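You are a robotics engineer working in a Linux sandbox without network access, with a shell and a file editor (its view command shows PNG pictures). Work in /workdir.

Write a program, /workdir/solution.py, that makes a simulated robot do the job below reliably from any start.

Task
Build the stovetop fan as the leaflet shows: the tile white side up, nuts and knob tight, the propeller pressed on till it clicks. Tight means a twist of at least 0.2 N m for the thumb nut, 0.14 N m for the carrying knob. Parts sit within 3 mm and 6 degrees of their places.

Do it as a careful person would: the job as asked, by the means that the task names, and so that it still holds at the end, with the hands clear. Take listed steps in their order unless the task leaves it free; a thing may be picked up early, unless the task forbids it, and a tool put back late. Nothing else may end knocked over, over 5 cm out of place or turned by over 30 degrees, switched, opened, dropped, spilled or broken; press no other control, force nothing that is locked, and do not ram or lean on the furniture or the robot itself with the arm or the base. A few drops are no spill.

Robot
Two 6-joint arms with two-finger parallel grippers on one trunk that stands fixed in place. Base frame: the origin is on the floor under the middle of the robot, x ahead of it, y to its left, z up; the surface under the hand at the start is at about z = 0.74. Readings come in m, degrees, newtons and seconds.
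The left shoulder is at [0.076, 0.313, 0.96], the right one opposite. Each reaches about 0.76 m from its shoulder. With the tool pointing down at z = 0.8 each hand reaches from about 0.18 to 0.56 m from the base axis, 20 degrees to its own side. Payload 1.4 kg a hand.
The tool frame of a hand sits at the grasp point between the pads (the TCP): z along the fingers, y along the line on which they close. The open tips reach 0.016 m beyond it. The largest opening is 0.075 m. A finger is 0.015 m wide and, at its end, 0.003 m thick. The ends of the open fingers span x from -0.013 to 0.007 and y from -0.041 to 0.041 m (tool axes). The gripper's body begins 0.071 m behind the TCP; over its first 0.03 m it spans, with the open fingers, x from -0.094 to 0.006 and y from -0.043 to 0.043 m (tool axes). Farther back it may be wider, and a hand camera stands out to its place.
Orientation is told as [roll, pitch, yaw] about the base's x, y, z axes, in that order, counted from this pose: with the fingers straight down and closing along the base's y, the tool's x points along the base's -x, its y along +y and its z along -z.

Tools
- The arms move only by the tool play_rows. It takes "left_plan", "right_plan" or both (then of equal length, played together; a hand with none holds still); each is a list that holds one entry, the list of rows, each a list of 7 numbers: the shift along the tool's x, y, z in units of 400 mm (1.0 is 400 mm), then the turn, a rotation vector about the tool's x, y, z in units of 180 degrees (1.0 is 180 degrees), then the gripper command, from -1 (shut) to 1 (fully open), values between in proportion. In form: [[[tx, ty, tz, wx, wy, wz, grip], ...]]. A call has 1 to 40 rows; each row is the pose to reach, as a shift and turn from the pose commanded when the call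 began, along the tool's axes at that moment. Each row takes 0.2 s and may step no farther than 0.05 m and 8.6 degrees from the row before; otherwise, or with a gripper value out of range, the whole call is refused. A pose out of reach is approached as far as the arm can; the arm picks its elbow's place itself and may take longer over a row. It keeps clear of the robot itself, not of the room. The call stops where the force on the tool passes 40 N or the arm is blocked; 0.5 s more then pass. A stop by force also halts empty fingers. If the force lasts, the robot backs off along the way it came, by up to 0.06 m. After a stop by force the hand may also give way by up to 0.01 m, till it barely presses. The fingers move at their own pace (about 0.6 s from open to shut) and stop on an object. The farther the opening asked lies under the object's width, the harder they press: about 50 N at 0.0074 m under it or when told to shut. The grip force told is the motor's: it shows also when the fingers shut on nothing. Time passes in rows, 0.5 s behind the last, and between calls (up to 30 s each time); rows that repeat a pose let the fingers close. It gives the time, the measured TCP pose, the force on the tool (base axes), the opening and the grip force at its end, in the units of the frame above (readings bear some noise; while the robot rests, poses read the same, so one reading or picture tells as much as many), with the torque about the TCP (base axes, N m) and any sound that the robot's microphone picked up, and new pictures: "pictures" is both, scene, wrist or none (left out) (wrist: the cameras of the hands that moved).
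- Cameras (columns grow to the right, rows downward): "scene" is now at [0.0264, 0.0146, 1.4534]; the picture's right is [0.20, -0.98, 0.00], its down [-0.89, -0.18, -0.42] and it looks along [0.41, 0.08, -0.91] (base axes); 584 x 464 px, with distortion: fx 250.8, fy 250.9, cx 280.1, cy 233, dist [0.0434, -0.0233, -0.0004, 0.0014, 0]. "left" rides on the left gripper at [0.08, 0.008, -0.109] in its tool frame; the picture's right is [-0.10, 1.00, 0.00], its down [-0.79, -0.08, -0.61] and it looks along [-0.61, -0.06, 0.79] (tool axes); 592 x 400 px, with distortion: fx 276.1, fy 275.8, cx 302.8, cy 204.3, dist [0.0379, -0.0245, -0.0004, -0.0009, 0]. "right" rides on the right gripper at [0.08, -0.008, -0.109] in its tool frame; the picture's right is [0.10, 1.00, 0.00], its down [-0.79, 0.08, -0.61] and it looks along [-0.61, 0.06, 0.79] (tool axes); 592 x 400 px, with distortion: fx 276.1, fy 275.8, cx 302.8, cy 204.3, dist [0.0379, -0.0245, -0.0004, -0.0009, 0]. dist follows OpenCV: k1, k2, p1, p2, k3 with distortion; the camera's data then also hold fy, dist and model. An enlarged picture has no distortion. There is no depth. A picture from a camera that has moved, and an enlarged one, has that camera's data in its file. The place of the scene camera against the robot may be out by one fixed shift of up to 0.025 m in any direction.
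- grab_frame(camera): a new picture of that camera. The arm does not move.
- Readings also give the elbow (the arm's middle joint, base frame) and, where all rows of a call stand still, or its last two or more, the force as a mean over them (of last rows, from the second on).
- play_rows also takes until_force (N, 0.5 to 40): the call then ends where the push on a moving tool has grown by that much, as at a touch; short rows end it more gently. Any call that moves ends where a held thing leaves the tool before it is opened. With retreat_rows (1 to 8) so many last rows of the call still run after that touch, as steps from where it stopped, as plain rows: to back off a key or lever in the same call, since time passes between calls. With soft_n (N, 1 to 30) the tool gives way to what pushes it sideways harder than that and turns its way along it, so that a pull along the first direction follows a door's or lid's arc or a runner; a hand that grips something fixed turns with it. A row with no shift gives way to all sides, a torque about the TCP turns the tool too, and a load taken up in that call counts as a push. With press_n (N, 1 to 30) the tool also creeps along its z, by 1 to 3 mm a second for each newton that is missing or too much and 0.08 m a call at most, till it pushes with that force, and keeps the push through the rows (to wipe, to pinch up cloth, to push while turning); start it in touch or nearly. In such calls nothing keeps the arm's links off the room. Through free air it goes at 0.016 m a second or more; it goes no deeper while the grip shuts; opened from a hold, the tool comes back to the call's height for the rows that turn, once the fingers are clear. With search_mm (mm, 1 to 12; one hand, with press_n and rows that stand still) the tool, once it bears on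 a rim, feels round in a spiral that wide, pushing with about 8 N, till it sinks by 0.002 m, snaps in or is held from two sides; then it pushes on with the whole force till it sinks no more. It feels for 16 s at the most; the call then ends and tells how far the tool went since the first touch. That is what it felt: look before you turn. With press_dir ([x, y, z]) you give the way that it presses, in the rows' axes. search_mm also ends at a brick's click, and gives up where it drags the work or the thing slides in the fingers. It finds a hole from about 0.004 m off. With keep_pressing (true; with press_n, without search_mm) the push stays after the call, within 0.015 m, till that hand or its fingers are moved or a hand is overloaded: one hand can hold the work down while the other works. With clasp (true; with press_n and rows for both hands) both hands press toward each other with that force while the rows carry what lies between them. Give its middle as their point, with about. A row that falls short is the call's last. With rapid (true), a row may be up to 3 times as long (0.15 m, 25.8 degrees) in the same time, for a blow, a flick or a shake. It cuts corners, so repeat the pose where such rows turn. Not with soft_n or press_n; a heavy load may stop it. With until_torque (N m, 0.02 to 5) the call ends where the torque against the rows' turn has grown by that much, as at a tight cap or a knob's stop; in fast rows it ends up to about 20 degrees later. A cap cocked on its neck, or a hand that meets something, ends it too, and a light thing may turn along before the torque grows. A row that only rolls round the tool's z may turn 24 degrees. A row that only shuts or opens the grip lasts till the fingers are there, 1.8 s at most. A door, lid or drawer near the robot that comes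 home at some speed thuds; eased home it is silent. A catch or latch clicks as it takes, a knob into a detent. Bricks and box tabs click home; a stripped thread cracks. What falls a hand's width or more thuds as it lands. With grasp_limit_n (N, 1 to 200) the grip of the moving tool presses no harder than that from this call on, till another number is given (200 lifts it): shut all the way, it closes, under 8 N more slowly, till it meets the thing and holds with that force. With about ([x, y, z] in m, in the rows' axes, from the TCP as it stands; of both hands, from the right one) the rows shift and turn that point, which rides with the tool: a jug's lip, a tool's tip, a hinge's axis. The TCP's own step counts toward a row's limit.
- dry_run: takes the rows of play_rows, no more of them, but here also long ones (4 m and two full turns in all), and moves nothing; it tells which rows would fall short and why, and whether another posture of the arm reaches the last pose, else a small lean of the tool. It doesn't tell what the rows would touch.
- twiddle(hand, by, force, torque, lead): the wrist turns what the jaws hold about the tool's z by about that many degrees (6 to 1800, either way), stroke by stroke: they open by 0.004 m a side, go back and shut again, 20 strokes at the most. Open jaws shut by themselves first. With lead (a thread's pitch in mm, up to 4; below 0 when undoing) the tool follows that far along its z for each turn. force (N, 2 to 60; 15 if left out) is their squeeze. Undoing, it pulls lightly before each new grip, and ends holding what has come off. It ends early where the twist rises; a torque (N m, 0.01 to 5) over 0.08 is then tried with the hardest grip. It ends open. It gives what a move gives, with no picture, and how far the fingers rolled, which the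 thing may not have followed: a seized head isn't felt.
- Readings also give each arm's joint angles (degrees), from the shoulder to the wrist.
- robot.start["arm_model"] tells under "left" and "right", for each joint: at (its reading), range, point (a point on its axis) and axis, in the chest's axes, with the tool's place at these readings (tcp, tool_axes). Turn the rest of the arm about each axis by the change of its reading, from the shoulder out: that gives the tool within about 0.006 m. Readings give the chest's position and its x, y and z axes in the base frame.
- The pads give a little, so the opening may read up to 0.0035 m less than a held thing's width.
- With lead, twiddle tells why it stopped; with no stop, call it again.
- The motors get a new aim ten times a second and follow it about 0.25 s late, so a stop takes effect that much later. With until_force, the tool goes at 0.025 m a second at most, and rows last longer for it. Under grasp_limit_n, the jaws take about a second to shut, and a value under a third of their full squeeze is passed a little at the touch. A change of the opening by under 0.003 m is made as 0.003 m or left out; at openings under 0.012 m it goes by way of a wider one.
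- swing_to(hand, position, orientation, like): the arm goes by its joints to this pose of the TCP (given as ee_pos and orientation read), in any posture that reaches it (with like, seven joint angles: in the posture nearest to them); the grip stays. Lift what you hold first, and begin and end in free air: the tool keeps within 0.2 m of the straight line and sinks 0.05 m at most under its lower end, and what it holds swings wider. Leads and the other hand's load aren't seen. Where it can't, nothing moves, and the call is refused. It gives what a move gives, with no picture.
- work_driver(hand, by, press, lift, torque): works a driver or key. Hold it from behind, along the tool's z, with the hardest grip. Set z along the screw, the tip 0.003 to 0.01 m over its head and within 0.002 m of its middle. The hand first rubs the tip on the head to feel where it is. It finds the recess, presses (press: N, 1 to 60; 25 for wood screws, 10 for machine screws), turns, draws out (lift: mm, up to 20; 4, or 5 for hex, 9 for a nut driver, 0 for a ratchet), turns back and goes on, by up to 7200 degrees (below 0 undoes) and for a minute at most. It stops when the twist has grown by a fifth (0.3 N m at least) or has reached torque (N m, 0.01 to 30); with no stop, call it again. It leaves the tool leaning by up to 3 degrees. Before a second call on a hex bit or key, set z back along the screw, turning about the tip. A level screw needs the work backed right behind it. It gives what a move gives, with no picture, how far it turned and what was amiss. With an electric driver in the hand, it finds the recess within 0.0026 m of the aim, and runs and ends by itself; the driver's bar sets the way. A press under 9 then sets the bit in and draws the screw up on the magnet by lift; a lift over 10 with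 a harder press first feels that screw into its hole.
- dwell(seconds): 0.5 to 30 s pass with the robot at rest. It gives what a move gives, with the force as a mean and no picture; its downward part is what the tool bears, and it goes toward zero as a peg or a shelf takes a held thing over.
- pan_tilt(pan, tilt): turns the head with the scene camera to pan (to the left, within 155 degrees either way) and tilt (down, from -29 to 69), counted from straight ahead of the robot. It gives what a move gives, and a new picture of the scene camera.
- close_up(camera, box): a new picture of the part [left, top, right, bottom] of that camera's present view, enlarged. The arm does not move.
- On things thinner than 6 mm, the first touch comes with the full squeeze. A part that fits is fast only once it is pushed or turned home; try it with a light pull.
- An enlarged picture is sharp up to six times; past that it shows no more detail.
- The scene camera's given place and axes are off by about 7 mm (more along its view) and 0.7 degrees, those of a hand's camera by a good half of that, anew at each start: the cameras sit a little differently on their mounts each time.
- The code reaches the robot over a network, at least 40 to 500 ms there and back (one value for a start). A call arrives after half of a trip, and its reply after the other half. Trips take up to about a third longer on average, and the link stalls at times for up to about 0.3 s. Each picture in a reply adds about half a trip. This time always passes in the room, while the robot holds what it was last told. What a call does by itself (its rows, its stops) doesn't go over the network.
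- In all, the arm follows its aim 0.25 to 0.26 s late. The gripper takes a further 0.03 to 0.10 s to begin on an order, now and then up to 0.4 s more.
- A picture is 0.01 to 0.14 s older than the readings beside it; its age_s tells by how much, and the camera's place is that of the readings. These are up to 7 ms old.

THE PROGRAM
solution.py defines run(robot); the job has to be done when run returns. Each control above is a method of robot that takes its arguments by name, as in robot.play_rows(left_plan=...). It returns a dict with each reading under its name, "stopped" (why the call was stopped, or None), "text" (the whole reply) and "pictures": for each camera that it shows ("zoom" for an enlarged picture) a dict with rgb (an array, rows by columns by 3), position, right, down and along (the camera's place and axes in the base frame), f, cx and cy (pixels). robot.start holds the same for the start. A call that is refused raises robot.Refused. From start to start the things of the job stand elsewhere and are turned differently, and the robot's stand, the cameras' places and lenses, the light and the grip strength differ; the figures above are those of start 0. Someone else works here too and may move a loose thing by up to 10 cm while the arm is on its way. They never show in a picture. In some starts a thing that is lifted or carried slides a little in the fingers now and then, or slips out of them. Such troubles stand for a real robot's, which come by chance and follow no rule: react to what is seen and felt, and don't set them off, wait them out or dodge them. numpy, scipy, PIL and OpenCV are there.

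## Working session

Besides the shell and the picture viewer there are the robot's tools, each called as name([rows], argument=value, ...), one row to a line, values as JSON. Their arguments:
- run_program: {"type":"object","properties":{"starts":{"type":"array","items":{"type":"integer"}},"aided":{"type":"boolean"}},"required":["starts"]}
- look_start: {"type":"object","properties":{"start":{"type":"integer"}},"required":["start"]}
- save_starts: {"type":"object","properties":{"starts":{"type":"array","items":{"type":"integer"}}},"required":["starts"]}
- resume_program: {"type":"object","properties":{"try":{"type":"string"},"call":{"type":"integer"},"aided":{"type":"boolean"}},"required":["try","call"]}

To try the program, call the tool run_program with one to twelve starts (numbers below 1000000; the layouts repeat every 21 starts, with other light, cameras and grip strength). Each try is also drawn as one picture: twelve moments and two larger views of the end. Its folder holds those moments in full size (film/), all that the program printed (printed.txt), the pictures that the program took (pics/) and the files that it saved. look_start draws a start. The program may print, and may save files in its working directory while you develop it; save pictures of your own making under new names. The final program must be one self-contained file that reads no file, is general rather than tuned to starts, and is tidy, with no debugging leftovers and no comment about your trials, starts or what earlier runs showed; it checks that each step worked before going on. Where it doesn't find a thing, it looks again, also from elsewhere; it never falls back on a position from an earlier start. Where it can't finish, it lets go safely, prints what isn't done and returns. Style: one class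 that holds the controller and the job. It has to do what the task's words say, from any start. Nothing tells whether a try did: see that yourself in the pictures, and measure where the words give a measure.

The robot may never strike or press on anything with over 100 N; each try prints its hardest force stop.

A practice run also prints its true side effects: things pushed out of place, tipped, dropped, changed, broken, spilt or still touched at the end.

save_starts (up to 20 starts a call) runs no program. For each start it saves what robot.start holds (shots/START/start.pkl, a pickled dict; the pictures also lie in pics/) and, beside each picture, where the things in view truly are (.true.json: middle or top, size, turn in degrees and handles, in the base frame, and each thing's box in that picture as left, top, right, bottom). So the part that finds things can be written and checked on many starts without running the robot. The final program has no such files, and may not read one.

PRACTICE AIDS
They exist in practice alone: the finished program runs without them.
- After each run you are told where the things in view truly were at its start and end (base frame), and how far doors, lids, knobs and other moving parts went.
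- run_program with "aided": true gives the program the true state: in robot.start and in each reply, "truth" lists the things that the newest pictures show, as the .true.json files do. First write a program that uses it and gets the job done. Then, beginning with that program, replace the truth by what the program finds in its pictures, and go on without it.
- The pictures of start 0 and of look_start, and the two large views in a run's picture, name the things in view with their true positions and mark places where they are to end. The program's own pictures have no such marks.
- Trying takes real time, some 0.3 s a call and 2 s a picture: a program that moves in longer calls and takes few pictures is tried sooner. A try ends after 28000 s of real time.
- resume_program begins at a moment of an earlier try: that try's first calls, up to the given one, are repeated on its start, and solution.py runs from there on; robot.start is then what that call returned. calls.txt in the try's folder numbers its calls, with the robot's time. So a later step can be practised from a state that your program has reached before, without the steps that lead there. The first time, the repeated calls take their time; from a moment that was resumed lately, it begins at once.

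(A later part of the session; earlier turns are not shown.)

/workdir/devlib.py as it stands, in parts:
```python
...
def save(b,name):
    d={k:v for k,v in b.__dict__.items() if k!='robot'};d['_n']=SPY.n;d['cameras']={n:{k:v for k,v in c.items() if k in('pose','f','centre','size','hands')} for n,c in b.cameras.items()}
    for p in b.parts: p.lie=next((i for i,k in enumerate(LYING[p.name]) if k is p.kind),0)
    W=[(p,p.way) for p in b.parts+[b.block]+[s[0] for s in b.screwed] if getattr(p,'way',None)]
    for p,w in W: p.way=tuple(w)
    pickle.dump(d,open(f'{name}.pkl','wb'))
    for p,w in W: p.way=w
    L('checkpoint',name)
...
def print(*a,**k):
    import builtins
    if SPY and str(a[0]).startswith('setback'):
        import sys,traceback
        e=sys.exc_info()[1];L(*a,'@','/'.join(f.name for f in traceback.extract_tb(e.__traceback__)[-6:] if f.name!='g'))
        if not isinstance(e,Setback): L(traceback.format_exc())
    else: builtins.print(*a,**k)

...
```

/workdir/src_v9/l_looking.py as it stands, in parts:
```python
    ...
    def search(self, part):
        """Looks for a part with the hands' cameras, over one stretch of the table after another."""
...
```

View /workdir/tmp/last.png

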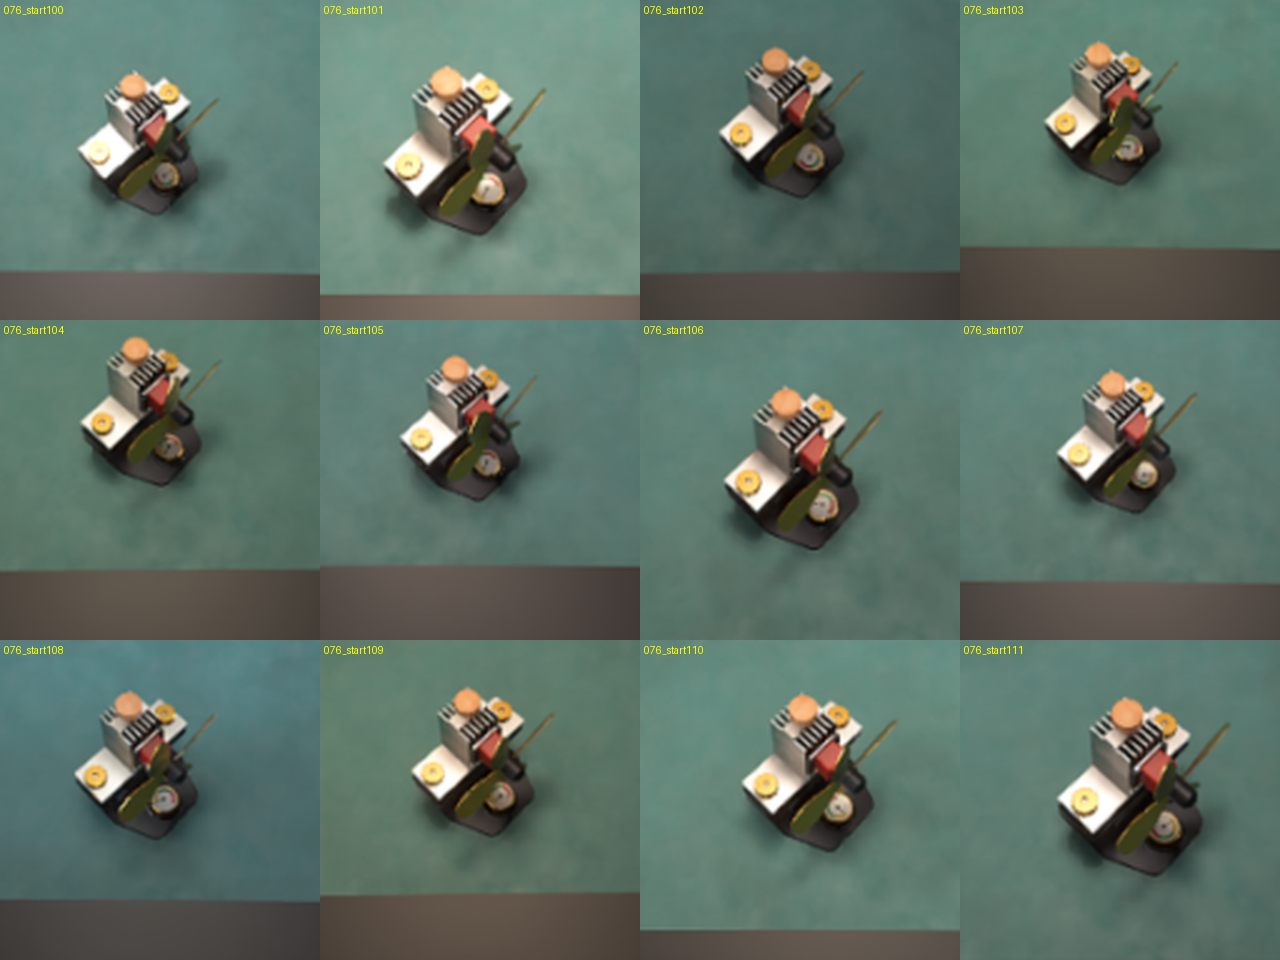

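View /workdir/tmp/last2.png

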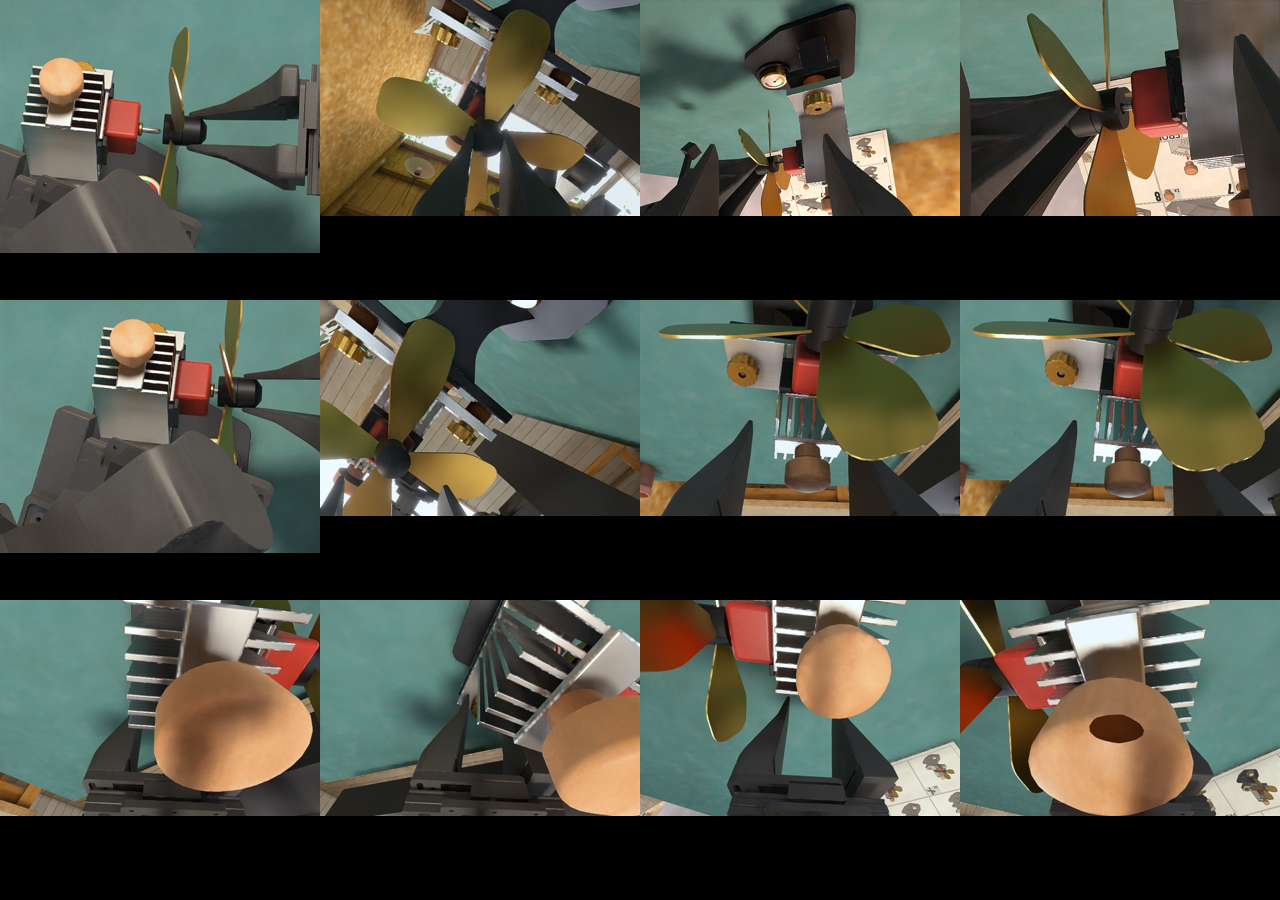

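```bash
cd /workdir && for s in 100 101 102 106 107; do echo == $s; grep -v -E '^[0-9]+ [0-9.]+ s (play_rows|close_up|pan_tilt|grab_frame)$' runs/076_start$s/calls.txt | head -10; done; tail -25 runs/074_start43/log.txt | cut -c1-220; cat dev_a.py | head -90
```

```text
== 100
239 483.5 s swing_to
== 101
== 102
140 277.0 s swing_to
== 106
1281 2258.7 s swing_to
1285 2277.9 s swing_to
== 107
194 401.1 s swing_to
[1425 2478s] TIGHTEN right 8 (0.43,) 0.44 T [0.34 0.27 0.23 0.3  0.46 0.4  0.48] fan [348.18   9.54] -44.8 hand [ -3.37  -0.43   0.62 -20.29]
[1426 2480s]     mv r  d [ 0.  -1.2 -3.7  4.9  0.   0. ] err [-0.07  0.22 -0.26 -0.05  0.03 -0.07] mm [ 1.1  0.7 -0.5] F [1.4 1.7 0.6] sag [-0.3  0.4  0.8 -0.4 -0.1 -0.1]
[1429 2493s]     mv r  d [-27.8  -3.1   5.8  -4.4   0.2 147.5] err [ 0.16 -0.17  0.32  0.07  0.22  0.1 ] mm [-1.7 -0.4 -0.3] F [-2.5 -0.7 -1.7] sag [-0.3  0.4  1.  -0.4 -0.1 -0.1]
[1431 2493s]   fit fan q=0.65 at [341.56  10.56 739.66] yaw -46.0 tilt 1.6 d [-5.4  -3.97 -3.17 -1.53  1.06 -1.26]
[1431 2493s]   fit fan q=0.65 at [341.54  10.54 739.65] yaw -46.0 tilt 1.6 d [-5.42 -3.97 -3.2  -0.88  1.32 -1.24]
[1432 2496s]     mv r  d [ 0.   2.5  2.2 -3.3 -1.   1.4] err [ 0.14  0.03 -0.25  0.18  0.17  0.1 ] mm [0.1 0.8 0.7] F [-1.1 -1.  -0.2] sag [-0.3  0.4  1.  -0.4 -0.1 -0.1]
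[1434 2496s]   fit fan q=0.58 at [342.41  11.73 739.42] yaw -46.1 tilt 1.2 d [-0.24  1.46 -0.21  0.42 -0.25 -0.07]
[1436 2500s]     mv r  d [-0.2 -3.   5.2 -2.6 -0.1 15. ] err [ 0.19  0.59 -0.75  0.22  0.06 -0.11] mm [ 0.8  2.1 -1.1] F [ 1.1  1.4 -0.4] sag [-0.3  0.4  1.  -0.4 -0.1 -0.1]
[1438 2500s]   fit fan q=0.57 at [344.14   9.37 739.22] yaw -46.6 tilt 0.8 d [ 2.9  -0.39 -0.16 -0.16 -0.66 -0.54]
[1439 2504s]     mv r  d [  0.7   4.2  -7.7   3.4   0.6 -28.4] err [ 0.07 -0.54 -0.1  -0.02 -0.23  0.27] mm [0.7 2.  4.6] F [-0.7  0.7  1.1] sag [-0.3  0.4  1.  -0.4 -0.1 -0.1]
[1441 2504s]   fit fan q=0.60 at [340.87  13.27 740.03] yaw -45.1 tilt 1.7 d [-5.08  0.29  0.78  0.32  1.23  1.57]
[1442 2506s]     mv r  d [ 0.   0.   1.2 -1.3 -0.9 -1.3] err [ 0.01 -0.15 -0.12 -0.13  0.02  0.07] mm [1.2 0.9 1.6] F [0.7 1.1 0. ] sag [-0.3  0.4  1.  -0.4 -0.1 -0.1]
[1444 2506s]   fit fan q=0.55 at [341.91  12.59 740.63] yaw -45.2 tilt 1.2 d [ 1.2   0.26  0.63  0.23 -0.41 -0.11]
[1445 2508s]     mv r  d [ 0.   0.   0.   0.3  0.  -0.4] err [ 0.08 -0.1   0.09  0.31  0.06 -0.01] mm [-1.6 -0.6  0.3] F [0.2 0.1 0.2] sag [-0.3  0.4  1.  -0.4 -0.1 -0.1]
[1447 2508s]   fit fan q=0.62 at [342.82  12.53 740.61] yaw -45.1 tilt 1.0 d [ 0.68  0.6  -0.01  0.15 -0.28  0.02]
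[1448 2510s]     mv r  d [0.  0.  0.  0.  0.4 2.6] err [ 0.02 -0.14  0.23 -0.15  0.15  0.02] mm [-0.1 -0.4 -0.1] F [ 0.2 -0.9 -0.8] sag [-0.3  0.4  1.  -0.4 -0.1 -0.1]
[1450 2510s]   fit fan q=0.51 at [343.45  13.09 739.84] yaw -45.7 tilt 1.3 d [ 0.06  0.84 -0.76  0.39  0.26 -0.52]
[1458 2519s] TIGHTEN right 7 (0.43,) 0.44 T [0.24 0.26 0.41 0.46] fan [343.45  13.09] -45.7 hand [  0.3    3.43  -4.17 -21.59]
[1459 2521s]     mv r  d [-0.  -1.3 -3.6  4.9  0.   0. ] err [ 0.01  0.29 -0.53  0.24 -0.01 -0.09] mm [0.9 0.7 0.2] F [-0.6  0.   0.4] sag [-0.3  0.4  0.8 -0.3 -0.1 -0.1]
[1460 2521s] TRUE the last check of the nuts [0.348, 0.0, 0.791] -45.0 therm -1,-57,15 y-62 t0 | tile -0,-0,79 y-90 t0 | block 1,-4,134 y-1 t0 | motor -0,-48,138 y-1 t92 | space -60,1,79 y36 t0 | space 59,-0,79 y-179 t0 
[1460 2521s] checkpoint s13
[1460 2521s] DONE cpu 295
[1464 2526s]     mv r  d [-0.  -1.1 -7.3  8.4 -0.  -0. ] err [-0.14 -0.26  0.47 -0.21 -0.   -0.04] mm [-0.1 -1.4 -0.2] F [ 1.5  0.7 -0.5] sag [-0.3  0.4  0.9 -0.3 -0.1 -0.1]
[1465 2532s]     mv r  d [-93.6 -49.3  53.6 -13.3   0.4 -67.6] err [ 0.55  0.71 -1.4   0.43  1.02  0.76] mm [ 2.2 -4.   3.6] F [ 1.1 -0.9 -0.4] sag [-0.3  0.8  0.2 -0.1 -0.1 -0.1]
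[1466 2532s] TRUE end [0.348, 0.0, 0.791] -45.0 therm -1,-57,15 y-62 t0 | tile -0,-0,79 y-90 t0 | block 1,-4,134 y-1 t0 | motor -0,-48,138 y-1 t92 | space -60,1,79 y36 t0 | space 59,-0,79 y-179 t0 | nut -60,1,98 y-165 t0
@guarded
def run(robot):
    whole(begin(robot))
```

```bash
cd /workdir && python3 - <<'EOF'
import glob,os
from PIL import Image, ImageDraw
ds=sorted(glob.glob('runs/076_start*'))
W=160
im=Image.new('RGB',(8*W,12*110))
for j,d in enumerate(ds):
    fs=sorted(glob.glob(d+'/film/*.png'))
    for i,f in enumerate(fs[2:10]):
        a=Image.open(f).convert('RGB'); w,h=a.size
        c=a.crop((int(w*.34),int(h*.48),int(w*.34)+190,int(h*.48)+130)).resize((W,110),Image.LANCZOS)
        ImageDraw.Draw(c).text((2,2),d[-3:]+' '+os.path.basename(f)[3:-4],fill='yellow')
        im.paste(c,(i*W,j*110))
im.save('tmp/mid.png')
EOF
```

```text
(no output)
```

View /workdir/tmp/mid.png

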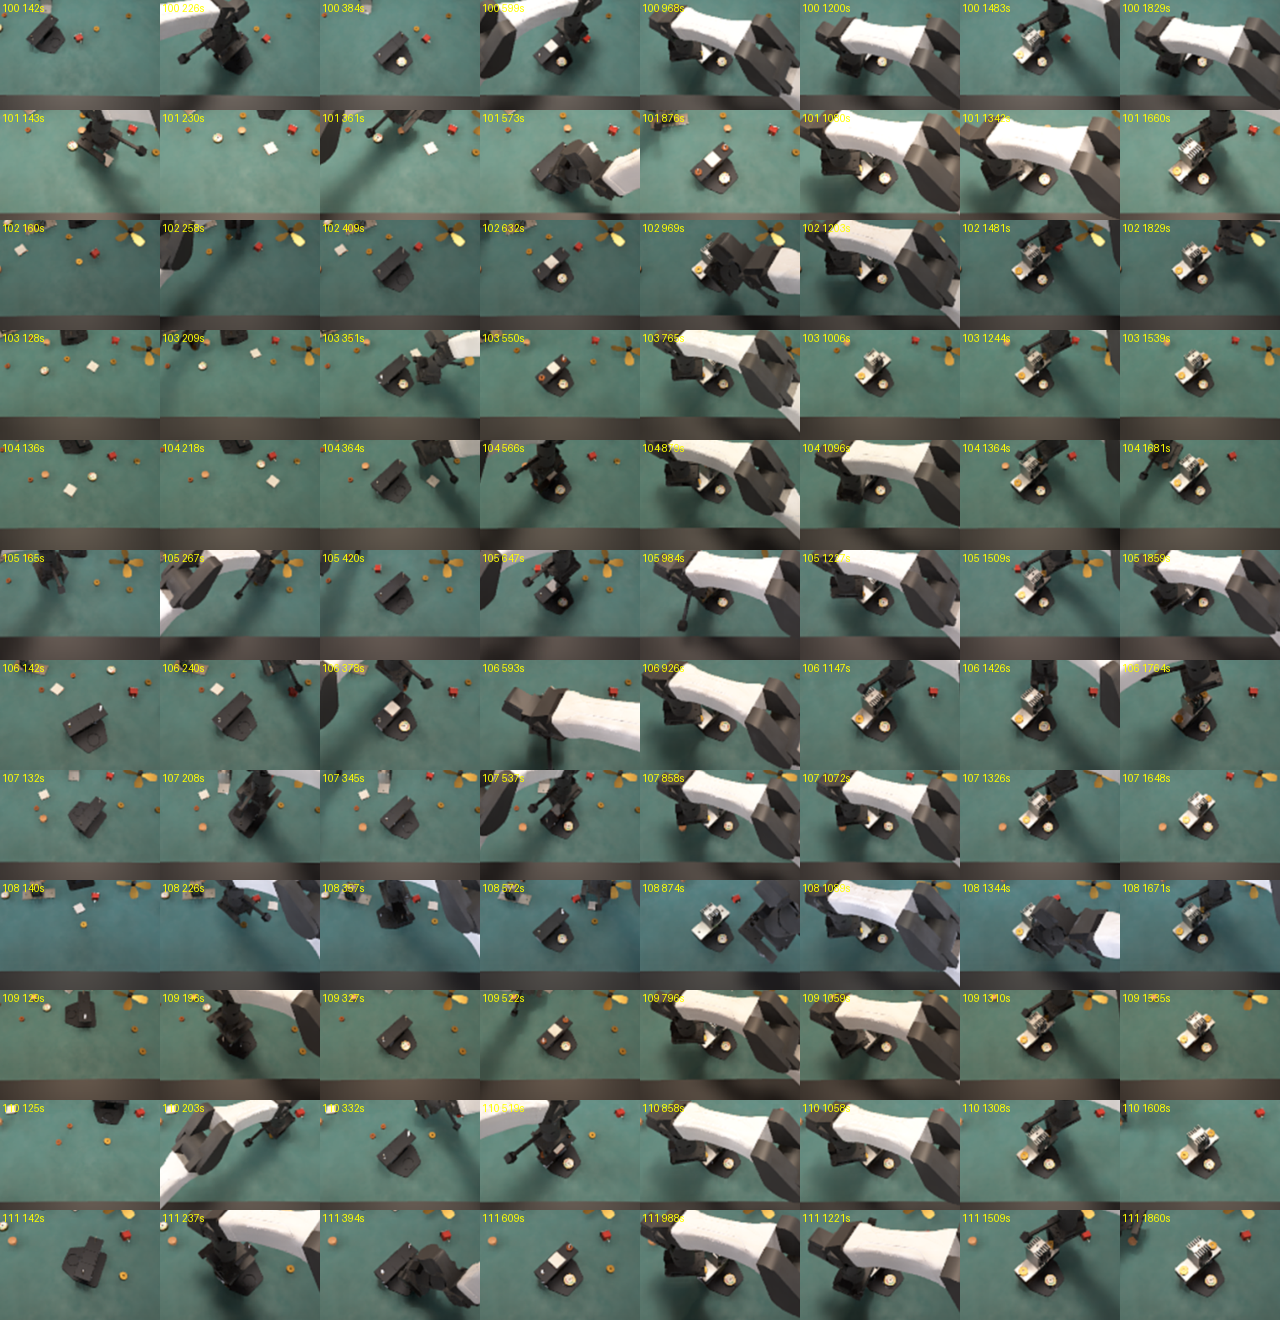

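```bash
cd /workdir && python3 - <<'EOF'
import glob,re
for d in sorted(glob.glob('runs/074_start*')+glob.glob('runs/073_start*')):
    out=[]
    for l in open(d+'/log.txt'):
        m=re.search(r'TRUE (the knob|the motor|the propeller|the last check of the nuts) \[',l)
        if m:
            k=re.search(r'knob (\S+) y(\S+)',l[m.end():]); n=re.findall(r'nut (\S+) y(\S+)',l[m.end():])
            n=sorted(n,key=lambda t:float(t[0].split(',')[0]))
            out.append((k.group(2) if k else '-', *[x[1] for x in n]))
    print(d[5:], 'knob',[o[0] for o in out],'nuts',[o[1:] for o in out[-2:]])
EOF
cat > tmp/around.py <<'EOF'
import sys,glob,re
from PIL import Image, ImageDraw
def pics(d):
    fs=glob.glob(d+'/pics/*.png'); return sorted(fs,key=lambda f:int(f.split('/')[-1].split('_')[0]))
rows=[]
for spec in sys.argv[2:]:
    d,a,b=spec.split(':'); fs=[f for f in pics('runs/'+d) if int(a)<=int(f.split('/')[-1].split('_')[0])<=int(b)]
    rows.append((d,[fs[int(i*(len(fs)-1)/5)] for i in range(6)]))
im=Image.new('RGB',(6*230,len(rows)*180))
for j,(d,fs) in enumerate(rows):
    for i,f in enumerate(fs):
        a=Image.open(f).convert('RGB');a.thumbnail((230,180));ImageDraw.Draw(a).text((2,2),d[-3:]+' '+f.split('/')[-1][:-4],fill='yellow');im.paste(a,(i*230,j*180))
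im.save(sys.argv[1])
EOF
for s in 104 107 108; do awk -v s=$s '{t=$2+0} (s==104&&t>560&&!a++)||(s==107&&t>560&&!a++)||(s==108&&t>680&&!a++){print s,$0}' runs/076_start$s/calls.txt; done
python3 tmp/around.py tmp/a.png 076_start104:290:340 076_start107:290:340 076_start108:340:400 076_start100:215:250 076_start107:170:205 076_start102:95:150 076_start102:140:200
```

```text
073_start18 knob ['-153', '-153', '-153', '-154'] nuts [('96', '-69'), ('94', '-71')]
073_start20 knob ['168', '169', '168', '168'] nuts [('78', '-138'), ('76', '-139')]
073_start21 knob ['-159', '-159', '-158', '-159'] nuts [('102', '24'), ('103', '25')]
073_start23 knob ['-174', '-174', '-174', '-174'] nuts [('-145', '101'), ('-146', '100')]
073_start24 knob ['-140', '-140', '-140', '-140'] nuts [('-22', '2'), ('-23', '0')]
073_start25 knob ['-138', '-138', '-138', '-138'] nuts [('-168', '-147'), ('-170', '-148')]
073_start27 knob ['-124', '-124', '-124', '-124'] nuts [('93',), ('89', '130')]
073_start28 knob ['23', '23', '23', '23'] nuts [('-24', '-114'), ('-24', '-116')]
073_start33 knob ['-112', '-112', '-111', '-112'] nuts [('19', '39'), ('18', '37')]
073_start34 knob ['-127', '-127', '-127', '-127'] nuts [('-105', '-119'), ('-107', '-121')]
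073_start36 knob ['-56', '-55', '-55', '-55'] nuts [('5', '-27'), ('4', '-30')]
073_start38 knob ['136', '136', '136', '137'] nuts [('-13', '128'), ('-13', '128')]
074_start29 knob ['20', '20', '20', '20'] nuts [('-113', '126'), ('-114', '125')]
074_start30 knob ['73', '74', '74', '74'] nuts [('80', '-72'), ('78', '-74')]
074_start32 knob ['-24', '-24', '-24', '-24'] nuts [('-171', '141'), ('-173', '140')]
074_start35 knob ['-160', '-159', '-160', '-160'] nuts [('113', '69'), ('113', '67')]
074_start37 knob ['-89', '-89', '-89', '-90'] nuts [('148',), ('147', '-140')]
074_start40 knob ['-69', '-69', '-69', '-69'] nuts [('155', '-28'), ('154', '-31')]
074_start41 knob ['159', '159', '160', '159'] nuts [('79', '-142'), ('78', '-143')]
074_start42 knob ['-160', '-160', '-160', '-159'] nuts [('100', '19'), ('100', '18')]
074_start43 knob ['-81', '-81', '-81', '-82'] nuts [('-163', '177'), ('-165', '176')]
074_start46 knob ['-141', '-141', '-142', '-142'] nuts [('-167', '-141'), ('-168', '-143')]
074_start47 knob [] nuts []
074_start52 knob ['-93', '-93', '-93', '-93'] nuts [('-157', '39'), ('-158', '37')]
104 328 560.1 s play_rows
107 341 561.8 s play_rows
108 407 680.6 s play_rows
```

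View /workdir/tmp/a.png

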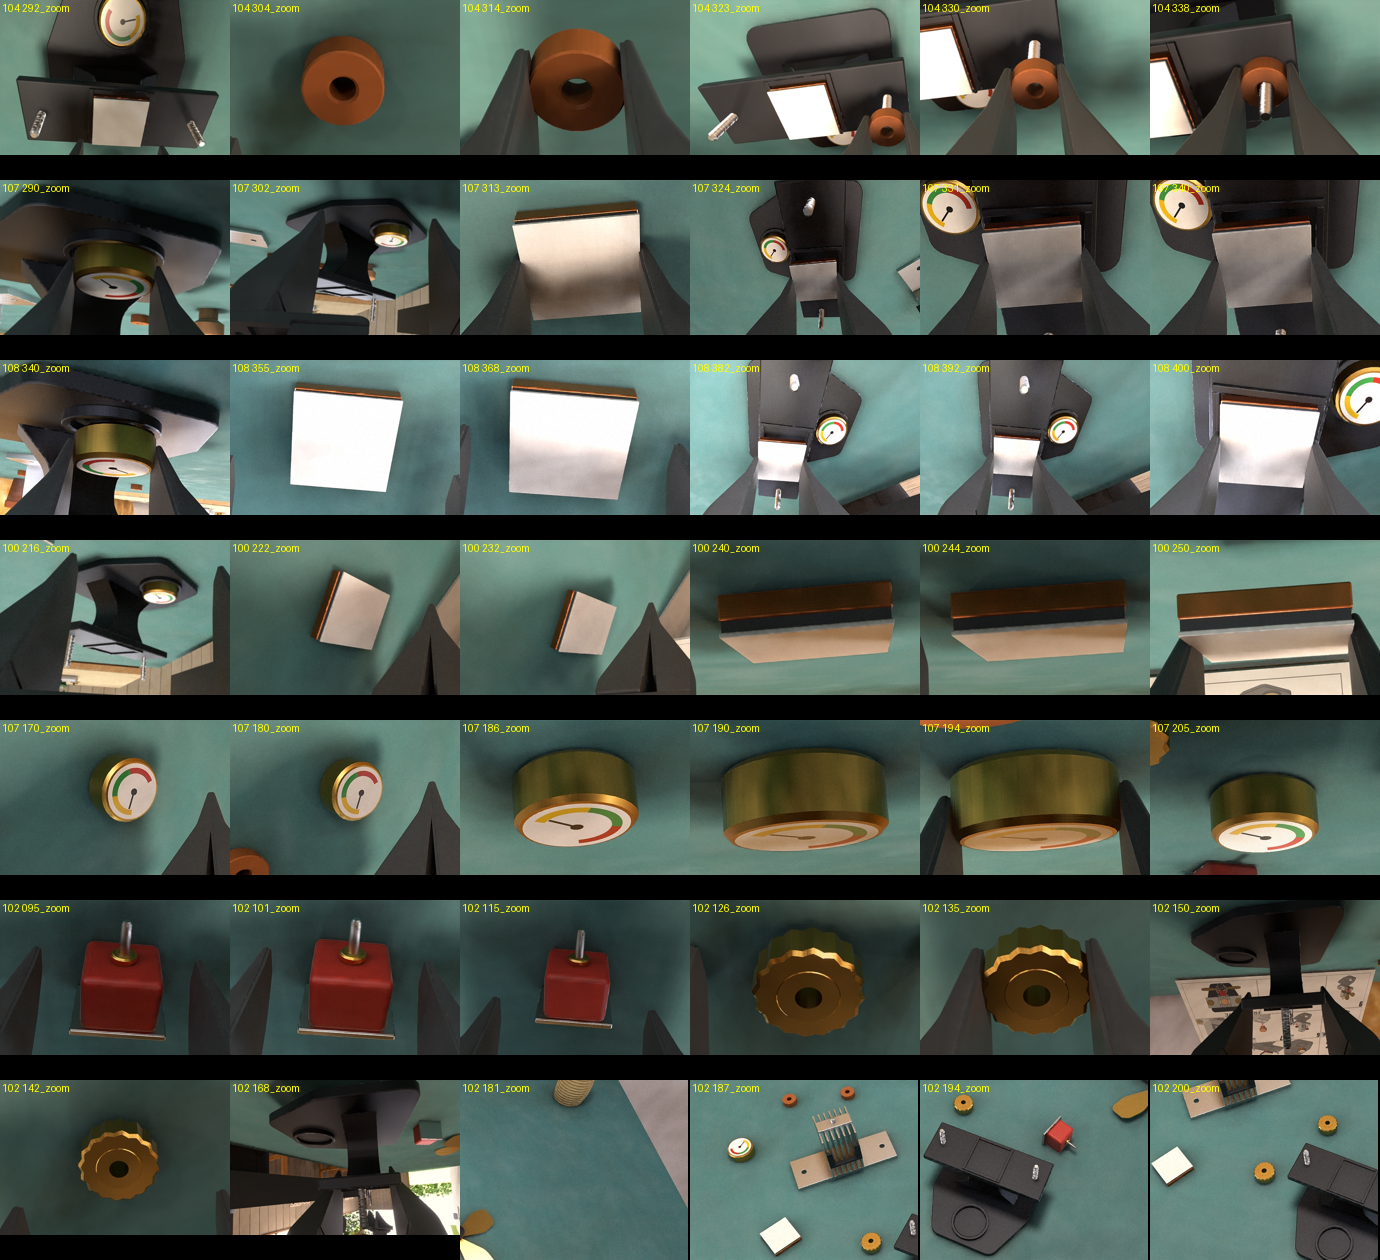

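```bash
cd /workdir && python3 - <<'EOF'
import glob,re,json
for s in (100,101,102,105,106,107,109):
    d=f'runs/076_start{s}'
    L=[l.split() for l in open(d+'/calls.txt')]
    run=0;out=[]
    for l in L:
        if l[3]=='close_up': run+=1
        else:
            if run>=8: out.append((int(l[0])-run,l[1],run))
            run=0
    print(s,out)
EOF
grep -n -A32 "def insist" src/k_motion.py; grep -n -A30 "def play" src/*.py | head -70
```

```text
100 [(10, '44.2', 20), (50, '155.6', 19), (241, '507.7', 18), (1259, '2469.2', 9)]
101 [(10, '39.9', 21), (51, '135.5', 20), (210, '354.4', 20), (1380, '2331.8', 9)]
102 [(10, '44.8', 20), (50, '159.8', 21), (150, '325.4', 24), (1409, '2523.2', 9)]
105 [(10, '48.5', 20), (50, '160.2', 19), (77, '203.9', 19), (1296, '2626.6', 9)]
106 [(10, '40.6', 21), (51, '148.6', 19), (401, '626.8', 14), (1178, '2151.0', 9), (1295, '2299.0', 10), (1322, '2346.4', 9)]
107 [(10, '39.6', 20), (50, '140.9', 19), (196, '422.1', 19), (1206, '2201.1', 9)]
109 [(10, '36.8', 21), (51, '134.9', 20), (489, '677.7', 14), (1141, '2042.2', 9)]
96:    def insist(self, arm, aims, openings=None):
97-        reason = self.send(arm, aims, openings)
98-        if reason:
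99-            raise Setback(f"the {arm.side} arm was stopped: {reason}")
100-
101-    def give(self, arm, q, point):
102-        """By how many degrees the joints give way to a newton along each of the base's axes at a point of the tool."""
103-        shifts = self.tool(arm, q)[:3, :3] @ jacobian(arm.side, q + arm.offsets, point)[:3]
104-        return np.degrees(shifts.T) / 1000 / STIFFNESS[:, None]
105-
106-    def allowance(self, arm, q):
107-        """How far beyond q the joints must aim, for their sag, their load and the push that they are to give."""
108-        part = arm.load
109-        if part is None or not part.kind.weight:
110-            return arm.strain - arm.sag
111-        return arm.strain - arm.sag + self.give(arm, q, apply(part.in_hand, part.kind.middle)) @ Z * part.kind.weight
112-
113-    def lead(self, arm, path, pace, last=None, aim=None):
114-        """The aims that take the joints along a path in spite of their friction and sag."""
115-        def steps(a, b, share):
116-            twist = to_twist(inv(forward(arm.side, a)) @ forward(arm.side, b))
117-            size = max(np.linalg.norm(twist[:3]) / 40, np.linalg.norm(twist[3:]) / 7, np.abs(b - a).max() / 6)
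118-            return int(size / share) + 1
119-
120-        last, aims = (arm.q, [arm.aim]) if last is None else (last, [aim])
121-        for q in path:
122-            ahead = play(q) * np.sign(q - last) * (np.abs(q - last) > .02) + self.allowance(arm, q)
123-            for aim in within_limits(np.linspace(last, q, steps(last, q, pace) + 1)[1:] + ahead):
124-                aims += list(np.linspace(aims[-1], aim, steps(aims[-1], aim, 1) + 1)[1:])
125-            last = q
126-        return aims[1:]
127-
128-    def follow(self, arm, path, pace=.7, free=True):
src/e_arms.py:55:def play(q):
src/e_arms.py-56-    """How far each joint trails its command, by friction; the wrist's grows with the weight on it."""
src/e_arms.py-57-    return np.array([.43, 1.45, .9, .72 + .65 * abs(np.sin(np.radians(q[1:4].sum()))), .78, .82])
src/e_arms.py-58-
src/e_arms.py-59-
src/e_arms.py-60-def within_limits(q):
src/e_arms.py-61-    return np.clip(q, np.maximum(LOWEST, [-180, -180, 18, -180, 0, -180]), HIGHEST)
src/e_arms.py-62-
src/e_arms.py-63-
src/e_arms.py-64-def pointing(azimuth, tilt, lean=0.0):
src/e_arms.py-65-    """A tool that points down, tilted toward the azimuth, with its camera on the other side."""
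src/e_arms.py-66-    return turn(Z, azimuth) @ turn(Y, -tilt) @ turn(X, lean) @ DOWN
src/e_arms.py-67-
src/e_arms.py-68-
src/e_arms.py-69-def read_pose(reply, side):
src/e_arms.py-70-    pose = shift(*np.asarray(reply[side + "_ee_pos"]) * 1000)
src/e_arms.py-71-    pose[:3, :3] = Rotation.from_euler("xyz", reply[side + "_orientation"], degrees=True).as_matrix()
src/e_arms.py-72-    return pose @ DOWN
src/e_arms.py-73-
src/e_arms.py-74-
src/e_arms.py-75-def jacobian(side, q, point):
src/e_arms.py-76-    """How a point of the tool shifts and turns along the tool's axes for a degree of each joint."""
src/e_arms.py-77-    back = inv(forward(side, q) @ shift(*point))
src/e_arms.py-78-    return np.array([to_twist(back @ forward(side, q + step / 10) @ shift(*point)) * 10 for step in np.eye(6)]).T
```

```bash
cd /workdir && sed -n 128,152p runs/076_start102/calls.txt | tr '\n' ';'; echo; ls runs/076_start102/pics/*.png | sed 's/.*\///' | sort -n | awk -F_ '$1>=140&&$1<=185' | tr '\n' ' '; python3 tmp/around.py tmp/a.png 076_start100:250:266 076_start100:266:290 076_start107:200:222 076_start107:222:245 076_start102:146:168 076_start102:168:184
```

```text
128 247.3 s close_up;129 249.2 s play_rows;130 249.4 s close_up;131 253.3 s play_rows;132 254.7 s play_rows;133 255.6 s play_rows;134 258.3 s play_rows;135 259.4 s play_rows;136 260.4 s play_rows;137 262.9 s play_rows;138 273.3 s play_rows;139 276.1 s play_rows;140 277.0 s swing_to;141 278.6 s play_rows;142 278.8 s close_up;143 281.1 s play_rows;144 283.1 s play_rows;145 284.2 s play_rows;146 285.4 s play_rows;147 287.9 s play_rows;148 288.2 s close_up;149 297.0 s play_rows;150 297.2 s close_up;151 297.6 s close_up;152 297.9 s close_up;
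142_zoom.png 145_zoom.png 147_zoom.png 150_zoom.png 152_zoom.png 154_zoom.png 168_zoom.png 175_zoom.png 177_zoom.png 178_zoom.png 179_zoom.png 180_zoom.png 181_zoom.png 182_zoom.png 183_zoom.png 184_zoom.png 185_zoom.png 
```

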